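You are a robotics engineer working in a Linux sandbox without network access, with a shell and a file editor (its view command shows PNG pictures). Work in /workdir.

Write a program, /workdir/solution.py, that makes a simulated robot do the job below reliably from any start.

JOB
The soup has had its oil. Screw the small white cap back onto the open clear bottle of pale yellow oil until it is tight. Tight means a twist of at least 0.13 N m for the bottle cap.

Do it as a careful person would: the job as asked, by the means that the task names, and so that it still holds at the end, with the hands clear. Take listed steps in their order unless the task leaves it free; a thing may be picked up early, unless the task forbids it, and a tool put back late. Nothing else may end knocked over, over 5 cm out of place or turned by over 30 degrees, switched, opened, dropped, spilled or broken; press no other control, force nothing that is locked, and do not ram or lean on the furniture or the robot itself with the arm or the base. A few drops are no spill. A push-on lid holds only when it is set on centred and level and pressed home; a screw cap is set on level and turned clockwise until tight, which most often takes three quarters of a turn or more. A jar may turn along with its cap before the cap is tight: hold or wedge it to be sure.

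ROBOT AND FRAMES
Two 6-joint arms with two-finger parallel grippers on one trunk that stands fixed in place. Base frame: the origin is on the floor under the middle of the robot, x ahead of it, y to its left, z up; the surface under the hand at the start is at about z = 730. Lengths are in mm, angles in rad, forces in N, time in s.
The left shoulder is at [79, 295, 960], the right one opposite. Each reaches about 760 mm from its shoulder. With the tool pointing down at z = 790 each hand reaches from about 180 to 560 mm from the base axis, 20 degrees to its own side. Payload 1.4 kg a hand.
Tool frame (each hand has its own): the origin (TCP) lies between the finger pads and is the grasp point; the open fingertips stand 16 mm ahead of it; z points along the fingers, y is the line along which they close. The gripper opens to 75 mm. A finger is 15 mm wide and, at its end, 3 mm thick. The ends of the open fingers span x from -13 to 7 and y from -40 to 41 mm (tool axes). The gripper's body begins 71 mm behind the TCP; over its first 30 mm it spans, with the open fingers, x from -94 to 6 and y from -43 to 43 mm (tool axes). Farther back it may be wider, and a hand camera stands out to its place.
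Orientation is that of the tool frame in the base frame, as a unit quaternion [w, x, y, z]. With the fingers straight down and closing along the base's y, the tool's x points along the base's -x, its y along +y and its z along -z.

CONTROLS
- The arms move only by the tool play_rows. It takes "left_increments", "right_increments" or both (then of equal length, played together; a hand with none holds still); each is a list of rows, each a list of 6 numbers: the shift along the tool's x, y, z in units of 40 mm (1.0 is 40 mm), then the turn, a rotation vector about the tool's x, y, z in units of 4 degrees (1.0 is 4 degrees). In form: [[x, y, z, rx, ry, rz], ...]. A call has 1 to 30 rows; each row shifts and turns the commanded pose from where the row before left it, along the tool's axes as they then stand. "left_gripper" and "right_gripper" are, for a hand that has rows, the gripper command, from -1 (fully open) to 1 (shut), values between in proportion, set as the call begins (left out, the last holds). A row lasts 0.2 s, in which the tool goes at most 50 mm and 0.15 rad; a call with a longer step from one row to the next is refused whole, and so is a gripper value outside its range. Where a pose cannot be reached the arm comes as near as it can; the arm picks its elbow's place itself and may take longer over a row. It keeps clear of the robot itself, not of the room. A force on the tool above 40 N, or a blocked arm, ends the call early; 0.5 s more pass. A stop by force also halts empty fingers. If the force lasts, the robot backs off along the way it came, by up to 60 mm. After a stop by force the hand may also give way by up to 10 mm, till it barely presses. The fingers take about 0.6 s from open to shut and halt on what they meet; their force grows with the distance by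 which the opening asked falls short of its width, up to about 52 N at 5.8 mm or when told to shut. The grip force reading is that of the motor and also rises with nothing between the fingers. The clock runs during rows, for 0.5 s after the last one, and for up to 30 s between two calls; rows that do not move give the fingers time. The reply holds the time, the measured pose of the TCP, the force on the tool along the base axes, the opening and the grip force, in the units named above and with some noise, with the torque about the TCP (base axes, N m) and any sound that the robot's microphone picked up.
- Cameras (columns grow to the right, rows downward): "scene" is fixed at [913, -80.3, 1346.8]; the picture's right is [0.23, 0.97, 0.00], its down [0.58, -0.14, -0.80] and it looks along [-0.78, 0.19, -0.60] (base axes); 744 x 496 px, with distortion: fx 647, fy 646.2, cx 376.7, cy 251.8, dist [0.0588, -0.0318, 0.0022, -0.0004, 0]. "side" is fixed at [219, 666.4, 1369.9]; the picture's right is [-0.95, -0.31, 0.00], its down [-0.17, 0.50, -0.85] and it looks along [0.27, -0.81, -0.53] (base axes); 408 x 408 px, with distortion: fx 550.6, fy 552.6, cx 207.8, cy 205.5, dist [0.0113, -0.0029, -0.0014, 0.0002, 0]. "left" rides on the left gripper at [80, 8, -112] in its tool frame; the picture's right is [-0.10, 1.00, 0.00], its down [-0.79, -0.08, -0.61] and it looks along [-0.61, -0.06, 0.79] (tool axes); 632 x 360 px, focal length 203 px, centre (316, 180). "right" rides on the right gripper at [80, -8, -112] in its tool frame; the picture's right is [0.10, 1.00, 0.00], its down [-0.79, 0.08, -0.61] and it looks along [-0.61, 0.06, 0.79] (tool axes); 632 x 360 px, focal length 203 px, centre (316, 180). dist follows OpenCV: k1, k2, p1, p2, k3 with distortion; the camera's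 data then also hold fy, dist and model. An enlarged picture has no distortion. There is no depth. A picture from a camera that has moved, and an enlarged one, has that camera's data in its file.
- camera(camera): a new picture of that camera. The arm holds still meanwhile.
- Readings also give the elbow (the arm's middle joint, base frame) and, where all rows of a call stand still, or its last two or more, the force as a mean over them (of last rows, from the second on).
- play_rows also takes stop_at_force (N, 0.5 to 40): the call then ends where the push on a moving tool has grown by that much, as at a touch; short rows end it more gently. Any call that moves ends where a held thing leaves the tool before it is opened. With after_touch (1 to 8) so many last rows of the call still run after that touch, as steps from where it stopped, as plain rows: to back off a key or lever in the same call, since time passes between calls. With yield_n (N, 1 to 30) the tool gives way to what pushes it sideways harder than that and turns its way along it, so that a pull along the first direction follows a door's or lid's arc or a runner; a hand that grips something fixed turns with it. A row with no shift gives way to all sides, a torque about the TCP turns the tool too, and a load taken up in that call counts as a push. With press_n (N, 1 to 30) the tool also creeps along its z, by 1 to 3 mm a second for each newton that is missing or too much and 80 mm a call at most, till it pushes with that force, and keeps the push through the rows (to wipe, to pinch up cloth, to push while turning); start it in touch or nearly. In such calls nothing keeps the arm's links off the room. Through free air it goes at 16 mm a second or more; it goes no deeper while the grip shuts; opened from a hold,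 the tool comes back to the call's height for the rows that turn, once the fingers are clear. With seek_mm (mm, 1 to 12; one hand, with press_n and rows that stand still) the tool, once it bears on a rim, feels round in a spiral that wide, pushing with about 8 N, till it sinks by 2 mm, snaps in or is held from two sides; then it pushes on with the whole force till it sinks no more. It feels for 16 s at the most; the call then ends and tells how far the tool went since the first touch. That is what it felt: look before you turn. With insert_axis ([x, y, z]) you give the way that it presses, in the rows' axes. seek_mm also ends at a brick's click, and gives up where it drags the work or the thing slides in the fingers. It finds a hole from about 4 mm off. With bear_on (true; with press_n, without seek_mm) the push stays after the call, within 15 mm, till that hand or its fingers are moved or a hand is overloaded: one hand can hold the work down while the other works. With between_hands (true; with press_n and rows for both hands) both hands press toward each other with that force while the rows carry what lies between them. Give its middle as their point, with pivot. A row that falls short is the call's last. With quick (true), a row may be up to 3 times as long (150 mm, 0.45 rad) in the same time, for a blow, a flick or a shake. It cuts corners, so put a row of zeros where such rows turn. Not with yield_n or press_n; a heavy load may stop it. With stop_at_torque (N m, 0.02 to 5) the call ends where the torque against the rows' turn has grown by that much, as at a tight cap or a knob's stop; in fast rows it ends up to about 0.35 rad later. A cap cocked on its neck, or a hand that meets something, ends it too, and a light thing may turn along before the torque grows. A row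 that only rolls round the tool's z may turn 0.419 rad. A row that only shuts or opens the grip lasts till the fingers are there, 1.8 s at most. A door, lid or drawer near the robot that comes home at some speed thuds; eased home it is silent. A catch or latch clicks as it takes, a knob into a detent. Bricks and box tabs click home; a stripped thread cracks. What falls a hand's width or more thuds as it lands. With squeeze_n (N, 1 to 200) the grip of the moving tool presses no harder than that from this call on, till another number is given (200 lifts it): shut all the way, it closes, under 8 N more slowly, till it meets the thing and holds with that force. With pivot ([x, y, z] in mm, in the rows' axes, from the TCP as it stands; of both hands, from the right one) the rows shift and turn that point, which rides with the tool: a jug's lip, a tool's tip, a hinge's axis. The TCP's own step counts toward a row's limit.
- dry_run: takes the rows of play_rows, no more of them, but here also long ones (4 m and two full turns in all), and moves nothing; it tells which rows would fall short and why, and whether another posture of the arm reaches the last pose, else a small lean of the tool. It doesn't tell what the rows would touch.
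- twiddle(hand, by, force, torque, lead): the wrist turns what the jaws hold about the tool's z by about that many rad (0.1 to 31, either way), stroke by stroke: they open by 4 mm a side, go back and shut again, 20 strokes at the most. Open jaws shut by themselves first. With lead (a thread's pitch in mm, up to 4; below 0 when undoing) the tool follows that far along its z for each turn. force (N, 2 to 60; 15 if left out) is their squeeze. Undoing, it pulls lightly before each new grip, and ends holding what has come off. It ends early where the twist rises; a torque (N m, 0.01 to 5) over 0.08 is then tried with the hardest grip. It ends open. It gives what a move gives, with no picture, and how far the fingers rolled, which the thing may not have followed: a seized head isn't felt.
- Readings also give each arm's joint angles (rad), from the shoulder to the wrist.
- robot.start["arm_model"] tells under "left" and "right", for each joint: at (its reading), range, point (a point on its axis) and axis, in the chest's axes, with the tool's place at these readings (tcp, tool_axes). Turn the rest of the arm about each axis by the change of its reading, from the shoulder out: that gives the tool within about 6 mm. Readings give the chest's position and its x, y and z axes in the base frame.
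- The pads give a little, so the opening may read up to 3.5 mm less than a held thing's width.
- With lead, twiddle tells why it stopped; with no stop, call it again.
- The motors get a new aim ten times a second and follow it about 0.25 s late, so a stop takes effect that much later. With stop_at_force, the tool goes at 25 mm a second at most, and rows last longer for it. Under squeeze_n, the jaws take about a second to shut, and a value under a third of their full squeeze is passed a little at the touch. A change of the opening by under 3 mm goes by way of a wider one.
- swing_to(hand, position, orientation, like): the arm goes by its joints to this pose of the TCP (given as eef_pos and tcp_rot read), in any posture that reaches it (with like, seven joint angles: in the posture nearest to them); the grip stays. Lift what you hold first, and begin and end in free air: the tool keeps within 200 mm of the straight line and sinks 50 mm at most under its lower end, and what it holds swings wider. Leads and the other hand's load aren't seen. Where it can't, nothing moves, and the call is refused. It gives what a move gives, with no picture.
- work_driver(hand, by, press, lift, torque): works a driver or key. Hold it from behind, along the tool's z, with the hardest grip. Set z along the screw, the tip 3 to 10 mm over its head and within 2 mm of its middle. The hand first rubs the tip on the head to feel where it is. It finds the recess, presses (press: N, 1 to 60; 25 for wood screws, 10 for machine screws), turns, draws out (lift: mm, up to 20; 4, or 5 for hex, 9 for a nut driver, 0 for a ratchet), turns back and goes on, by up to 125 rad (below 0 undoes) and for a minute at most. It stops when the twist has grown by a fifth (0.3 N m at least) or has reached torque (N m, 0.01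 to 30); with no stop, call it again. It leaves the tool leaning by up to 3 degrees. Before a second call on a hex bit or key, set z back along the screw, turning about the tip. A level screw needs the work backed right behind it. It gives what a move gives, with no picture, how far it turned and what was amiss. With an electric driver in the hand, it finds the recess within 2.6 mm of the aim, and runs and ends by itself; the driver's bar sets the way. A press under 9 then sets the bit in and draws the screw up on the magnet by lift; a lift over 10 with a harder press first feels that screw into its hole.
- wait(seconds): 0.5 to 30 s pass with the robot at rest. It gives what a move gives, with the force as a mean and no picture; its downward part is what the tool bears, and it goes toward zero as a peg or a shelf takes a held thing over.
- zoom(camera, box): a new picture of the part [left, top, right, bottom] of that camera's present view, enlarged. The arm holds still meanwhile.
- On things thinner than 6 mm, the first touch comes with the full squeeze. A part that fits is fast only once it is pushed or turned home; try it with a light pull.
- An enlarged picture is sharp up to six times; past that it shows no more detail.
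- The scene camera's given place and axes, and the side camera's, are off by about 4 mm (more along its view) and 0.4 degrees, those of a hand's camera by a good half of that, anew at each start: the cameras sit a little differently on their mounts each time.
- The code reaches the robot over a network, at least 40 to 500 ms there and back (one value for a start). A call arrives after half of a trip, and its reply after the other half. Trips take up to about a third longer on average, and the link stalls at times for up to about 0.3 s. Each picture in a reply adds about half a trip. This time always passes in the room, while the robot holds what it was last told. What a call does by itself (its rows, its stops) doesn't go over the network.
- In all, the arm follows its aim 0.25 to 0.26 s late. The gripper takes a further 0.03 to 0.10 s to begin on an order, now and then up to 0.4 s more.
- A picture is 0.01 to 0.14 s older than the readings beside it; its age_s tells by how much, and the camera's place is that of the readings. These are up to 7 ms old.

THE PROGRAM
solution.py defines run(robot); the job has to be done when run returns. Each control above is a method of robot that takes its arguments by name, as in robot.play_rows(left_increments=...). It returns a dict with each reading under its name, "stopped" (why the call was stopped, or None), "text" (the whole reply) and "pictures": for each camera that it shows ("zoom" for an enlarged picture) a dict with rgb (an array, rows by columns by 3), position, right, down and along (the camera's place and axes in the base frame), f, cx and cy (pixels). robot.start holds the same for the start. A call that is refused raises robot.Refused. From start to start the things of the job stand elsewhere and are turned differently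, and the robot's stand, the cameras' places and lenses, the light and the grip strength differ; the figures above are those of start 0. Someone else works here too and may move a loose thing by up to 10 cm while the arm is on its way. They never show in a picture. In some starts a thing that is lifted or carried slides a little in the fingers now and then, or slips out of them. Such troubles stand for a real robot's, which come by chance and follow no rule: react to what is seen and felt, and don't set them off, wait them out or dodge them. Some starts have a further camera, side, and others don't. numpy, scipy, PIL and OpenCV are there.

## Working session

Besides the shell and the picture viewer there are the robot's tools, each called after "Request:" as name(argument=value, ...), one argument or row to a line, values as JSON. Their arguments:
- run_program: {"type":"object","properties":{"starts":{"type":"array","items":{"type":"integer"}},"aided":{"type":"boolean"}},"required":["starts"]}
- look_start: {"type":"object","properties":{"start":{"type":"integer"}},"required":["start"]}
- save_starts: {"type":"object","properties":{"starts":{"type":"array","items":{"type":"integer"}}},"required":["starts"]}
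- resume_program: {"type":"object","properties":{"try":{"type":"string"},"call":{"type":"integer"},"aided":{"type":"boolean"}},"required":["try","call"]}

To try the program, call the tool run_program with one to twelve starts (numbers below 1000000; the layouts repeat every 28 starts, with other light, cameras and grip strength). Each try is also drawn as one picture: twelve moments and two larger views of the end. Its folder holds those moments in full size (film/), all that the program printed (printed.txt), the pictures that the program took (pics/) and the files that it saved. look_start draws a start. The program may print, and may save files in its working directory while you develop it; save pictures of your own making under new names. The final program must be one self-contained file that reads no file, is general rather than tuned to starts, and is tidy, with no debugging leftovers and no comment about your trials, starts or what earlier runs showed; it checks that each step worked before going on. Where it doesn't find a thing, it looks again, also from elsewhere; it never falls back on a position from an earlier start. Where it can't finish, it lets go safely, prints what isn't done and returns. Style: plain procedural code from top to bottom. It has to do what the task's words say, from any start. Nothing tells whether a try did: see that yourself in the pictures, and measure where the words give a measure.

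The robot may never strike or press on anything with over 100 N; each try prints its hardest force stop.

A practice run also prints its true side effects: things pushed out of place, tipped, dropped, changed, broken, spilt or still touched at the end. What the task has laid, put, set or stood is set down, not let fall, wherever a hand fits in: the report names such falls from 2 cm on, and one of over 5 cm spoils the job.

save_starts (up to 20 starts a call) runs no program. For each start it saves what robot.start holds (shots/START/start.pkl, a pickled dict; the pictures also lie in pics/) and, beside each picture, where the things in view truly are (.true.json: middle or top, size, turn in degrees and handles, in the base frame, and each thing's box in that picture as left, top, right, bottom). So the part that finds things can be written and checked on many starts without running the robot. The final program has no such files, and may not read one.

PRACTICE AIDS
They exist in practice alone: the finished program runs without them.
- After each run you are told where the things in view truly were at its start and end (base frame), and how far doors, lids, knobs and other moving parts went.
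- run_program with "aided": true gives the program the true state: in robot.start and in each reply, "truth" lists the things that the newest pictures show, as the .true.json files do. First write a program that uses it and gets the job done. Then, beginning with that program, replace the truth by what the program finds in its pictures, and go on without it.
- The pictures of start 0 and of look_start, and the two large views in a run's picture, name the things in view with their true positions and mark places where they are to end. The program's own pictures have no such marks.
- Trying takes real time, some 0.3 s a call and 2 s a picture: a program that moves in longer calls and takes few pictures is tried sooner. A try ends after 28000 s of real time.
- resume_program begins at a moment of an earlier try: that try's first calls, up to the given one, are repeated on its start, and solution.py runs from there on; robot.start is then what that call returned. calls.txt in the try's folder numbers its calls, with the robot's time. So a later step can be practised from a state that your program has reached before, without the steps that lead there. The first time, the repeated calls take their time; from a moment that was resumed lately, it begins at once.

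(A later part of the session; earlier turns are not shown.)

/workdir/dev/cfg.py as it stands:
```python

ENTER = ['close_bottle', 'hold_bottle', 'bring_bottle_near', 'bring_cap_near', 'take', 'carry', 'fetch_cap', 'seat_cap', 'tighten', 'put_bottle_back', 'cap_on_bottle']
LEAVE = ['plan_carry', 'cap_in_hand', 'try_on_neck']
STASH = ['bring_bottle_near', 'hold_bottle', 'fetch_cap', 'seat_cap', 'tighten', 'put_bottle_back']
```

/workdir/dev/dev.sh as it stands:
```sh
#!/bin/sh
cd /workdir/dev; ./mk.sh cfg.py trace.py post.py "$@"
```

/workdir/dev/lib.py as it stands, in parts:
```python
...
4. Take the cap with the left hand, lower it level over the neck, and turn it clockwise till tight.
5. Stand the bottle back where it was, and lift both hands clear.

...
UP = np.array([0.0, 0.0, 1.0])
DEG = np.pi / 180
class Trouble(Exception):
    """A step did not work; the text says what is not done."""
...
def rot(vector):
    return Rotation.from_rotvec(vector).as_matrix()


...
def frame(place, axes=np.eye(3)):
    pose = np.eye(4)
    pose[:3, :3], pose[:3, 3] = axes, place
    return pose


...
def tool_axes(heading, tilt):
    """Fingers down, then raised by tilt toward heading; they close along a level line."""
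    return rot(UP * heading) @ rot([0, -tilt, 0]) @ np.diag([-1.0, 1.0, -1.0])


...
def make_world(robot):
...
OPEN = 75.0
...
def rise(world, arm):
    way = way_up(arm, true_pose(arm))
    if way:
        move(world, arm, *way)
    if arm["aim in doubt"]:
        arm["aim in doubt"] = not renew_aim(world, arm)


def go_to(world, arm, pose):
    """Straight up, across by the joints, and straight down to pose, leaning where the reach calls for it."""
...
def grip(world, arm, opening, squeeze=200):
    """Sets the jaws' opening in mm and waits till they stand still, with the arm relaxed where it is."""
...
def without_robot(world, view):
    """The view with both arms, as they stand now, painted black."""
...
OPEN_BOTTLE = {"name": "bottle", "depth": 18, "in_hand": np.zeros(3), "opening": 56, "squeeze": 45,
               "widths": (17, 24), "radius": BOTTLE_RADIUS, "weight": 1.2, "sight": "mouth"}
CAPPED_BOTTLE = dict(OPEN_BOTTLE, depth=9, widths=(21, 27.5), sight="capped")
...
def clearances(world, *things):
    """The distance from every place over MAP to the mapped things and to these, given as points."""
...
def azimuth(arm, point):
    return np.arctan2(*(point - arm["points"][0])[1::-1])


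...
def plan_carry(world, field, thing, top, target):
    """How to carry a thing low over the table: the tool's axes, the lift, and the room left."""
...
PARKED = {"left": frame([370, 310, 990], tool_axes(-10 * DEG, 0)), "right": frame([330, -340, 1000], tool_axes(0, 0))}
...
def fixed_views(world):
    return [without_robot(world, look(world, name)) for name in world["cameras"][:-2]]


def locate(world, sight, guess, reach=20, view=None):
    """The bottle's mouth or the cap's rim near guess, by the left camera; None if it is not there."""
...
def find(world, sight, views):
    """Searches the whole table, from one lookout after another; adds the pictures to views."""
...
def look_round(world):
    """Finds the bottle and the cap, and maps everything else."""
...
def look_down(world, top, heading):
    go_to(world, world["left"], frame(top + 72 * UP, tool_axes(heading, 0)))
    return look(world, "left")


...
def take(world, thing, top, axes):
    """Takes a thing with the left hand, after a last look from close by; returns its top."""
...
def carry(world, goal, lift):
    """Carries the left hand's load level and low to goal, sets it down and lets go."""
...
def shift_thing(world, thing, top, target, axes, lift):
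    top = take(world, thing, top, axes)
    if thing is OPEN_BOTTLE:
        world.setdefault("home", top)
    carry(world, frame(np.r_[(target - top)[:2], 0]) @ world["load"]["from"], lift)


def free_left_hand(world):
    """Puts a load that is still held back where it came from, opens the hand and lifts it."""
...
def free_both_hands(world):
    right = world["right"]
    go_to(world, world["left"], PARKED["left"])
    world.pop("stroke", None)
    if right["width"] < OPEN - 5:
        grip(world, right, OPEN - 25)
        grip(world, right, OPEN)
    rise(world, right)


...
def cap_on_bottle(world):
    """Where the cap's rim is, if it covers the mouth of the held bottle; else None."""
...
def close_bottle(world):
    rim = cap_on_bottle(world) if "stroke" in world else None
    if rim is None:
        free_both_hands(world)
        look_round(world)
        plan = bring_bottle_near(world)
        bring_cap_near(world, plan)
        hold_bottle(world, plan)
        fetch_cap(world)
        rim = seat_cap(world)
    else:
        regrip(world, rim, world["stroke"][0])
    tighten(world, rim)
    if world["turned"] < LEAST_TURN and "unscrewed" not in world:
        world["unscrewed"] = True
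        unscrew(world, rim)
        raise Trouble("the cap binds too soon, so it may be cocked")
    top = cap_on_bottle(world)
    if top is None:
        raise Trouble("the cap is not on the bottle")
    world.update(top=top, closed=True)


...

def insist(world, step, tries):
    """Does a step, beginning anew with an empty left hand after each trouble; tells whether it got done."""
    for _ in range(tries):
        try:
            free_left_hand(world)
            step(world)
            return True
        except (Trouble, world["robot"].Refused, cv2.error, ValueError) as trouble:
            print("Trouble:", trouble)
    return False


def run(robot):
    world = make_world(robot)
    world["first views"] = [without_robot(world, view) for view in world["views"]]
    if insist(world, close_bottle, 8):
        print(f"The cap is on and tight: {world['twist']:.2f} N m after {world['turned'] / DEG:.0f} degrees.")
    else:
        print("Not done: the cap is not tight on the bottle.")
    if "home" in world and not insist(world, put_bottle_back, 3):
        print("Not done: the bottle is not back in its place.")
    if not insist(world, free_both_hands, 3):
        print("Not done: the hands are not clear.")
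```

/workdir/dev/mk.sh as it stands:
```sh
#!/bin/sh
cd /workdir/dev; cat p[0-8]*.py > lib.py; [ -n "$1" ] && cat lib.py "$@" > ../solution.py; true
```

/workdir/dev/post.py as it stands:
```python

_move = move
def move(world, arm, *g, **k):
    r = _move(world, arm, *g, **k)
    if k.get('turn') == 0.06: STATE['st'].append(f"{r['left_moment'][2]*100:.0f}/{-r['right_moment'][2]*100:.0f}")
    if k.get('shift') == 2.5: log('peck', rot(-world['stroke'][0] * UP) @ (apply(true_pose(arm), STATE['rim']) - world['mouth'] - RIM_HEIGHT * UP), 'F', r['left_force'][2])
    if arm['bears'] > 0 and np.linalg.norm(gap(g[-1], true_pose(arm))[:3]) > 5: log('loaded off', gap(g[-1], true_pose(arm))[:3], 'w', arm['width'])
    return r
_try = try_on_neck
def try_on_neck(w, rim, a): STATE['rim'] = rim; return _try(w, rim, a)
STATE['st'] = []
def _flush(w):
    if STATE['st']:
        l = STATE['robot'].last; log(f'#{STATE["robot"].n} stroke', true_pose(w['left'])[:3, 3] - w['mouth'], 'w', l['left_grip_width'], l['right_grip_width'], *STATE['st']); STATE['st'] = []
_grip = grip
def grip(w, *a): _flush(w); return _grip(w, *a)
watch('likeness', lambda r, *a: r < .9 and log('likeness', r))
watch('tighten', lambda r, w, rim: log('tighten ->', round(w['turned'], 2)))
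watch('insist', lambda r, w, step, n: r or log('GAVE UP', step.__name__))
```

```bash
cd /workdir/runs; ls 052_start470156; sed -n '/fetch_cap/,$p' 052_start470156/log.txt;  sed -n '/fetch_cap/,$p' 052_start697748/log.txt; sed -n '/tighten/,$p' 052_start109845/log.txt
```

```text
bring_bottle_near.pkl
calls.txt
fetch_cap.pkl
film
film.png
hold_bottle.pkl
log.txt
pics
printed.txt
seat_cap.pkl
solution.py
tighten.pkl
views.pkl
  #51 t=121 fetch_cap 
   #51 t=121 take  cap [460.   60.  744.8] <h-31 t0>
    #56 cap [460.   60.  744.8] -> [2.7 0.6 0.4] share 0.99
    grip left 22 -> 24.7
   take -> [462.7  60.6 745.2]
  #63 t=148 seat_cap 
   #68 cap [333.    8.4 927.7] -> [-0.2 -1.3 -1.9] share 0.65
   cap_in_hand  left [2.  0.  4.7] -> [ 3.2 -0.3  6.5]
   #69 mouth [333.5   6.9 875. ] -> [-0.2  0.3 -0.9] share 0.76
   peck [-1.4 -1.2 -7.3] F 3.6
   peck [-0.4 -1.6 -8.3] F 8.7
   try_on_neck  [ 3.2 -0.3  6.5] 1.20 -> True
  seat_cap -> [334.7   6.2 880.6]
  #75 t=172 tighten  [334.7   6.2 880.6]
   #80 stroke [ 1.8 -0.5 12.9] w 24.2 42.2 7/-1 4/1 4/-3
   #87 stroke [ 1.3 -0.7  7.1] w 24.6 42.2 4/2 9/7 9/8
   #94 stroke [-0.1 -1.6  7.8] w 24.4 42.2 6/8 9/7 7/1
   #101 stroke [ 1.  -1.1  7.3] w 24.6 42.2 9/6 9/1 10/2
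   #110 stroke [ 0.8 -1.5  7.2] w 24.8 42.2 7/3 9/1 2/8 6/-1 7/3
   #120 stroke [ 0.9 -1.   7.2] w 24.8 42.2 6/-0 7/6 7/5 6/-8 10/2
   #133 stroke [2.  0.7 6.8] w 24.8 39.4 13/3 14/5 28/10 26/14 30/15 30/18 31/14 -10/-24 -11/-9
   #138 stroke [2.3 1.3 6.9] w 25.2 35.5 43/18
  tighten -> 5.03
  #139 t=256 cap_on_bottle 
   #143 mouth [333.3   7.2 875. ] -> [-0.1  1.1 -0. ] share 0.19
   #144 cap [333.3   7.2 878. ] -> [ 4.5  5.7 -0.5] share 0.85
  cap_on_bottle -> [337.8  12.9 878.1]
 end 148 274.3 real 740
  #51 t=139 fetch_cap 
   #51 t=139 take  cap [500.  140.  745.2] <h0 t0>
    #56 cap [500.  140.  744.8] -> [ 0.9 -0.6 -0.1] share 0.85
    grip left 22 -> 24.8
   take -> [500.9 139.4 744.7]
  #61 t=167 seat_cap 
   #66 cap [353.  -13.1 927.5] -> [ 0.2 -0.5 -0.3] share 0.64
   cap_in_hand  left [ 1.8 -0.   4.9] -> [ 2.2 -0.4  5.1]
   #67 mouth [354.4 -11.9 875. ] -> [-0.2 -0.1 -0.8] share 0.71
   peck [ 0.5 -0.6 -2.7] F 6.1
   peck [ 0.6  0.5 -2.6] F 4.5
   peck [ 1.5  0.1 -2.6] F 5.2
   peck [ 1.3 -0.8 -2.8] F 6.7
   peck [-1.   1.4 -2.7] F 4.8
   peck [ 2.7 -1.3 -2.9] F 6.3
   peck [ 2.5  1.6 -3. ] F 6.0
   peck [-0.1 -0.5 -2.6] F 6.3
   peck [ 2.9 -0.9 -2.8] F 4.3
   peck [ 1.   1.7 -2.7] F 5.8
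   peck [-0.8 -1.2 -2.8] F 6.0
   peck [ 3.4 -0.1 -2.8] F 6.7
   try_on_neck  [ 2.2 -0.4  5.1] 1.20 -> False
   #85 cap [355.6  -9.1 929. ] -> [ 0.2  0.2 -0.1] share 0.56
   cap_in_hand  left [ 2.2 -0.4  5.1] -> [ 1.9 -0.5  5.2]
   #86 mouth [354.2 -11.9 875. ] -> [ 0.7  0.5 -1. ] share 0.96
   peck [ 1.8  0.1 -9.4] F 0.6
   peck [  0.2   0.3 -12.1] F 4.9
   try_on_neck  [ 1.9 -0.5  5.2] 1.20 -> True
  seat_cap -> [354.7 -11.  876.7]
  #90 t=236 tighten  [354.7 -11.  876.7]
   #95 stroke [2.7 1.5 8.2] w 24.6 42.9 9/1 8/-1 6/1
   #102 stroke [2.8 1.7 5.1] w 24.5 42.9 8/1 6/3 8/-7
   #110 stroke [1.7 1.4 6. ] w 24.7 42.9 8/-3 4/-0 6/-0
   #119 stroke [2.7 0.7 4.2] w 24.6 42.9 7/3 8/5 10/1 4/2 13/-1
   #129 stroke [2.2 0.6 6.6] w 24.7 42.9 8/-1 7/-3 3/-2 6/-1 12/1 9/10
   #140 stroke [3.1 0.3 7.6] w 24.5 42.9 4/3 11/-1 12/1 16/3 26/12 23/13 30/21
   #147 stroke [2.8 1.9 5.6] w 24.6 42.9 29/19 30/13 39/30
  tighten -> 4.87
  #148 t=337 cap_on_bottle 
   #152 mouth [354.8 -11.4 875. ] -> [-3.  -5.6  0.1] share 0.24
   #153 cap [354.8 -11.4 878. ] -> [ 1.  -0.6 -0.8] share 0.78
  cap_on_bottle -> [355.9 -12.  878. ]
 end 157 359.5 real 888
  #80 t=176 tighten  [402.    6.  877.4]
   #86 stroke [-0.3 -2.1  9.4] w 24.4 35.3 7/-1 10/5 9/1 10/6
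   #94 stroke [ 2.7 -0.8  4. ] w 24.3 35.3 12/5 6/3 12/4 11/-1
   #104 stroke [ 1.7 -0.7  6.6] w 24.7 35.3 9/6 7/4 5/3 10/8
   #115 stroke [ 2.5 -0.4  4.8] w 24.6 35.3 10/3 10/6 12/6 6/2 14/4 8/-1 7/4
   #129 stroke [ 2.2 -0.7  4.5] w 24.9 35.3 11/-1 7/7 10/2 14/5 22/9 22/6 25/11 32/14 30/15 30/19
   #135 stroke [2.3 2.5 3.9] w 24.6 35.3 27/14 48/32
  tighten -> 4.9
  #136 t=255 cap_on_bottle 
   #140 mouth [401.4   5.7 875. ] -> [-3.4 -5.2  0. ] share 0.18
   #141 cap [401.4   5.7 878. ] -> [ 0.4 -0.7 -0.4] share 0.67
  cap_on_bottle -> [401.8   5.  877.7]
 end 145 272.7 real 732
```

View /workdir/runs/052_start470156/film.png

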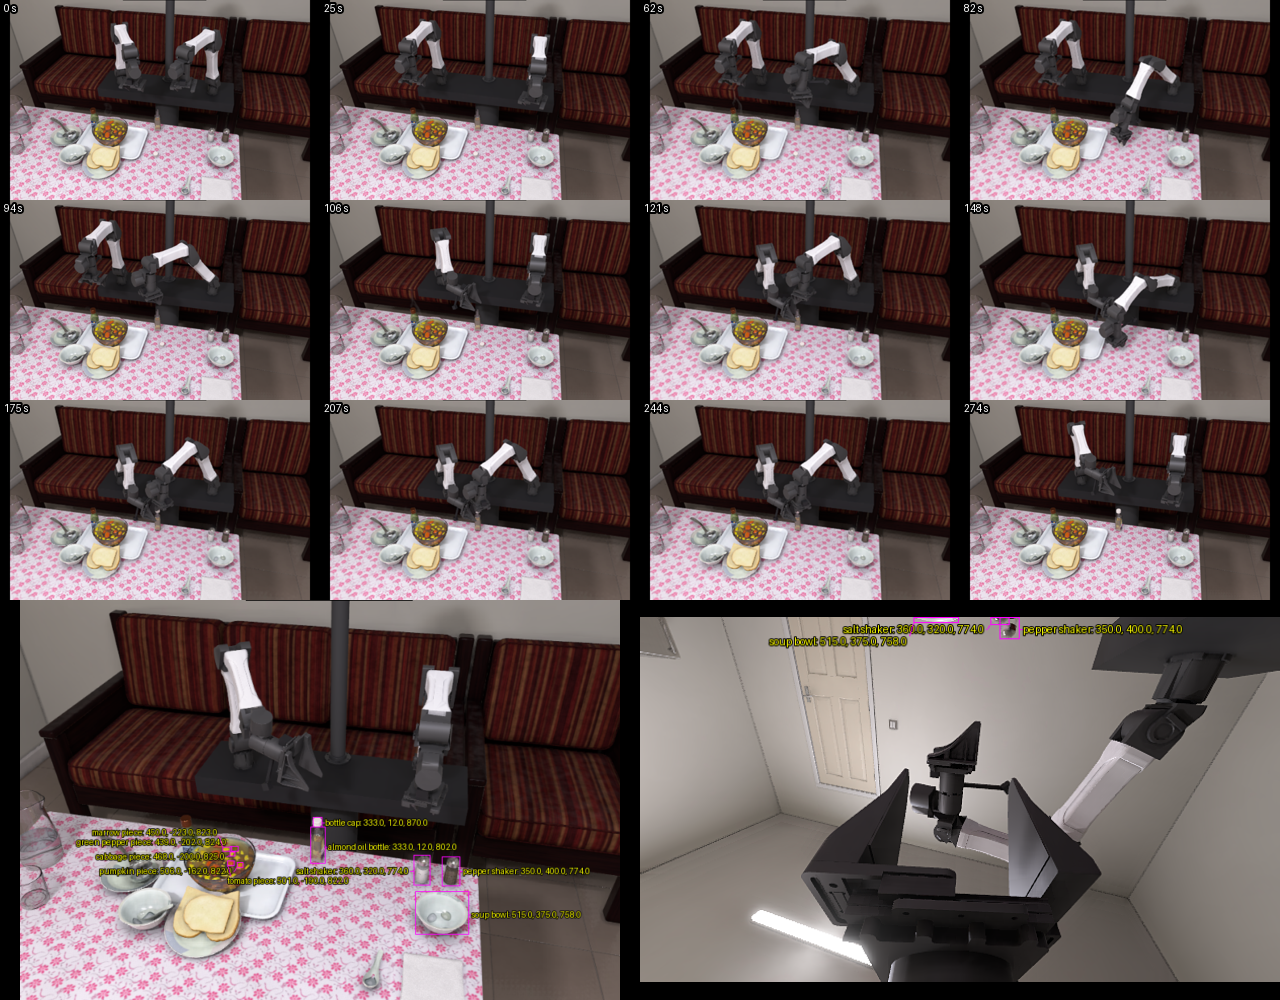

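```bash
cd /workdir/dev; cat > e22.py <<'EOF'

def job(robot):
    world = make_world(robot)
    world["first views"] = [without_robot(world, view) for view in world["views"]]
    look_round(world)
    left, top = world["left"], world["mouth"]
    h = azimuth(left, top)
    top = take(world, OPEN_BOTTLE, top, tool_axes(h + 50 * DEG, 0))
    start = world["load"]["from"]
    goal = frame(start[:3, 3], rot(-60 * DEG * UP) @ start[:3, :3])
    carry(world, goal, 18)
    free_left_hand(world)
    free_both_hands(world)
EOF
./dev.sh e22.py
```

```text
(no output)
```

Request:
run_program(
  starts=[238],
)

```text
start 238: the program ran to its end; ended at 81 s after 32 calls; force stops 0; side effects: none; picture: runs/053_start238/film.png
truly, at the start (base frame, mm): almond oil bottle middle [394.0, 61.0, 802.0], turned -158.0 degrees; marrow piece middle [461.0, -141.0, 825.0], turned 90.0 degrees; green pepper piece middle [489.0, -102.0, 824.0], turned 90.0 degrees; cabbage piece middle [505.0, -74.0, 825.0], turned 90.0 degrees; tomato piece middle [484.0, -145.0, 821.0], turned 90.0 degrees; marrow piece middle [500.0, -123.0, 823.0], turned 90.0 degrees; onion piece middle [521.0, -55.0, 823.0], turned 90.0 degrees; cabbage piece middle [518.0, -100.0, 825.0], turned 90.0 degrees; green pepper piece middle [520.0, -114.0, 825.0], turned 90.0 degrees; onion piece middle [528.0, -80.0, 823.0], turned 90.0 degrees; bottle cap middle [452.0, -256.0, 867.0], turned 87.0 degrees; marrow piece middle [498.0, -181.0, 824.0], turned 90.0 degrees; marrow piece middle [536.0, -110.0, 825.0], turned 90.0 degrees; tomato piece middle [528.0, -143.0, 820.0], turned 90.0 degrees; marrow piece middle [558.0, -42.0, 825.0], turned 90.0 degrees; tomato piece middle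 [551.0, -90.0, 822.0], turned 90.0 degrees
truly, at the end (base frame, mm): almond oil bottle middle [392.0, 62.0, 802.0], turned 142.0 degrees; bottle cap middle [452.0, -256.0, 867.0], turned 87.0 degrees; salt shaker middle [410.0, 420.0, 774.0], turned 100.0 degrees; olive oil bottle middle [452.0, -256.0, 804.0], turned 87.0 degrees; marrow piece middle [516.0, -201.0, 825.0], turned 90.0 degrees; marrow piece middle [498.0, -181.0, 824.0], turned 90.0 degrees; pepper shaker middle [400.0, 500.0, 774.0], turned 70.0 degrees; marrow piece middle [461.0, -141.0, 825.0], turned 90.0 degrees; tomato piece middle [484.0, -145.0, 821.0], turned 90.0 degrees; onion piece middle [526.0, -178.0, 823.0], turned 90.0 degrees; marrow piece middle [550.0, -196.0, 822.0], turned 90.0 degrees; cabbage piece middle [555.0, -178.0, 826.0], turned 90.0 degrees; marrow piece middle [500.0, -123.0, 823.0], turned 90.0 degrees; steel ladle middle [504.0, -449.0, 742.0], turned -126.0 degrees; tomato piece middle [528.0, -143.0, 820.0], turned 90.0 degrees; green pepper piece middle [489.0, -102.0, 824.0], turned 90.0 degrees
```

```bash
cd /workdir/dev; cp lib.py lib_052.bak; python3 - <<'EOF'
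def sub(f,a,b):
    s=open(f).read(); assert s.count(a)==1,(f,a,s.count(a)); open(f,'w').write(s.replace(a,b))
sub('p8_job.py','''        grip(world, right, OPEN)
    rise(world, right)
''','''        grip(world, right, OPEN)
    go_to(world, right, PARKED["right"])
''')
s=open('p8_job.py').read()
i=s.index('    top = cap_on_bottle(world)\n'); j=s.index('def insist(')
s=s[:i]+'''    if cap_on_bottle(world) is None:
        raise Trouble("the cap is not on the bottle")
    world["closed"] = True


def find_bottle(world, sight):
    """The bottle's top, with the hands off it: where it was left, or wherever else it stands."""
    free_both_hands(world)
    mouth = world["mouth"]
    top = locate(world, sight, mouth, 20, look_down(world, mouth, azimuth(world["left"], mouth)))
    return find(world, sight, fixed_views(world)) if top is None else top


def put_bottle_back(world):
    thing = CAPPED_BOTTLE if "closed" in world else OPEN_BOTTLE
    top = find_bottle(world, thing["sight"])
    home = np.r_[world["home"][:2], top[2]]
    if np.linalg.norm(home - top) > 25:
        axes, lift, _ = plan_carry(world, clearances(world), thing, top, home)
        if axes is None:
            raise Trouble("there is no way to carry the bottle back")
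        shift_thing(world, thing, top, home, axes, lift)
    world["mouth"] = home


def confirm_closed(world):
    if np.linalg.norm((find_bottle(world, "capped") - world["mouth"])[:2]) > 35:
        raise Trouble("the closed bottle does not stand where it was left")


'''+s[j:]
i=s.index('    if insist(world, close_bottle, 8)')
s=s[:i]+'''    closed = insist(world, close_bottle, 8)
    if "home" in world and not insist(world, put_bottle_back, 3):
        print("Not done: the bottle is not back in its place.")
    if not closed:
        print("Not done: the cap is not tight on the bottle.")
    elif insist(world, confirm_closed, 1):
        print(f"The cap is on and tight: {world['twist']:.2f} N m after {world['turned'] / DEG:.0f} degrees.")
    else:
        print("Not done: the cap was turned tight, but the bottle is not seen standing in its place.")
    if not insist(world, free_both_hands, 3):
        print("Not done: the hands are not clear.")
'''
open('p8_job.py','w').write(s)
sub('p0_head.py','5. Stand the bottle back where it was, and lift both hands clear.','5. Stand the bottle back where it was, see that it stands closed, and lift both hands clear.')
EOF
sed -i "s/'cap_on_bottle'\]/'cap_on_bottle', 'confirm_closed']/" cfg.py
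./dev.sh; awk 'length>120{print FILENAME": "FNR": "length}' p[0-8]*.py; python3 -m pyflakes lib.py 2>&1 | head; python3 -c "
import random
random.seed(777)
print([28*random.randrange(20,30000)+l for l in (0,2,4,5,7,9,10,11,19,21,25,26)])"
```

```text
python3.13: No module named pyflakes
[210952, 409614, 409392, 338749, 528591, 248117, 763346, 308963, 493883, 690809, 37237, 409498]
```

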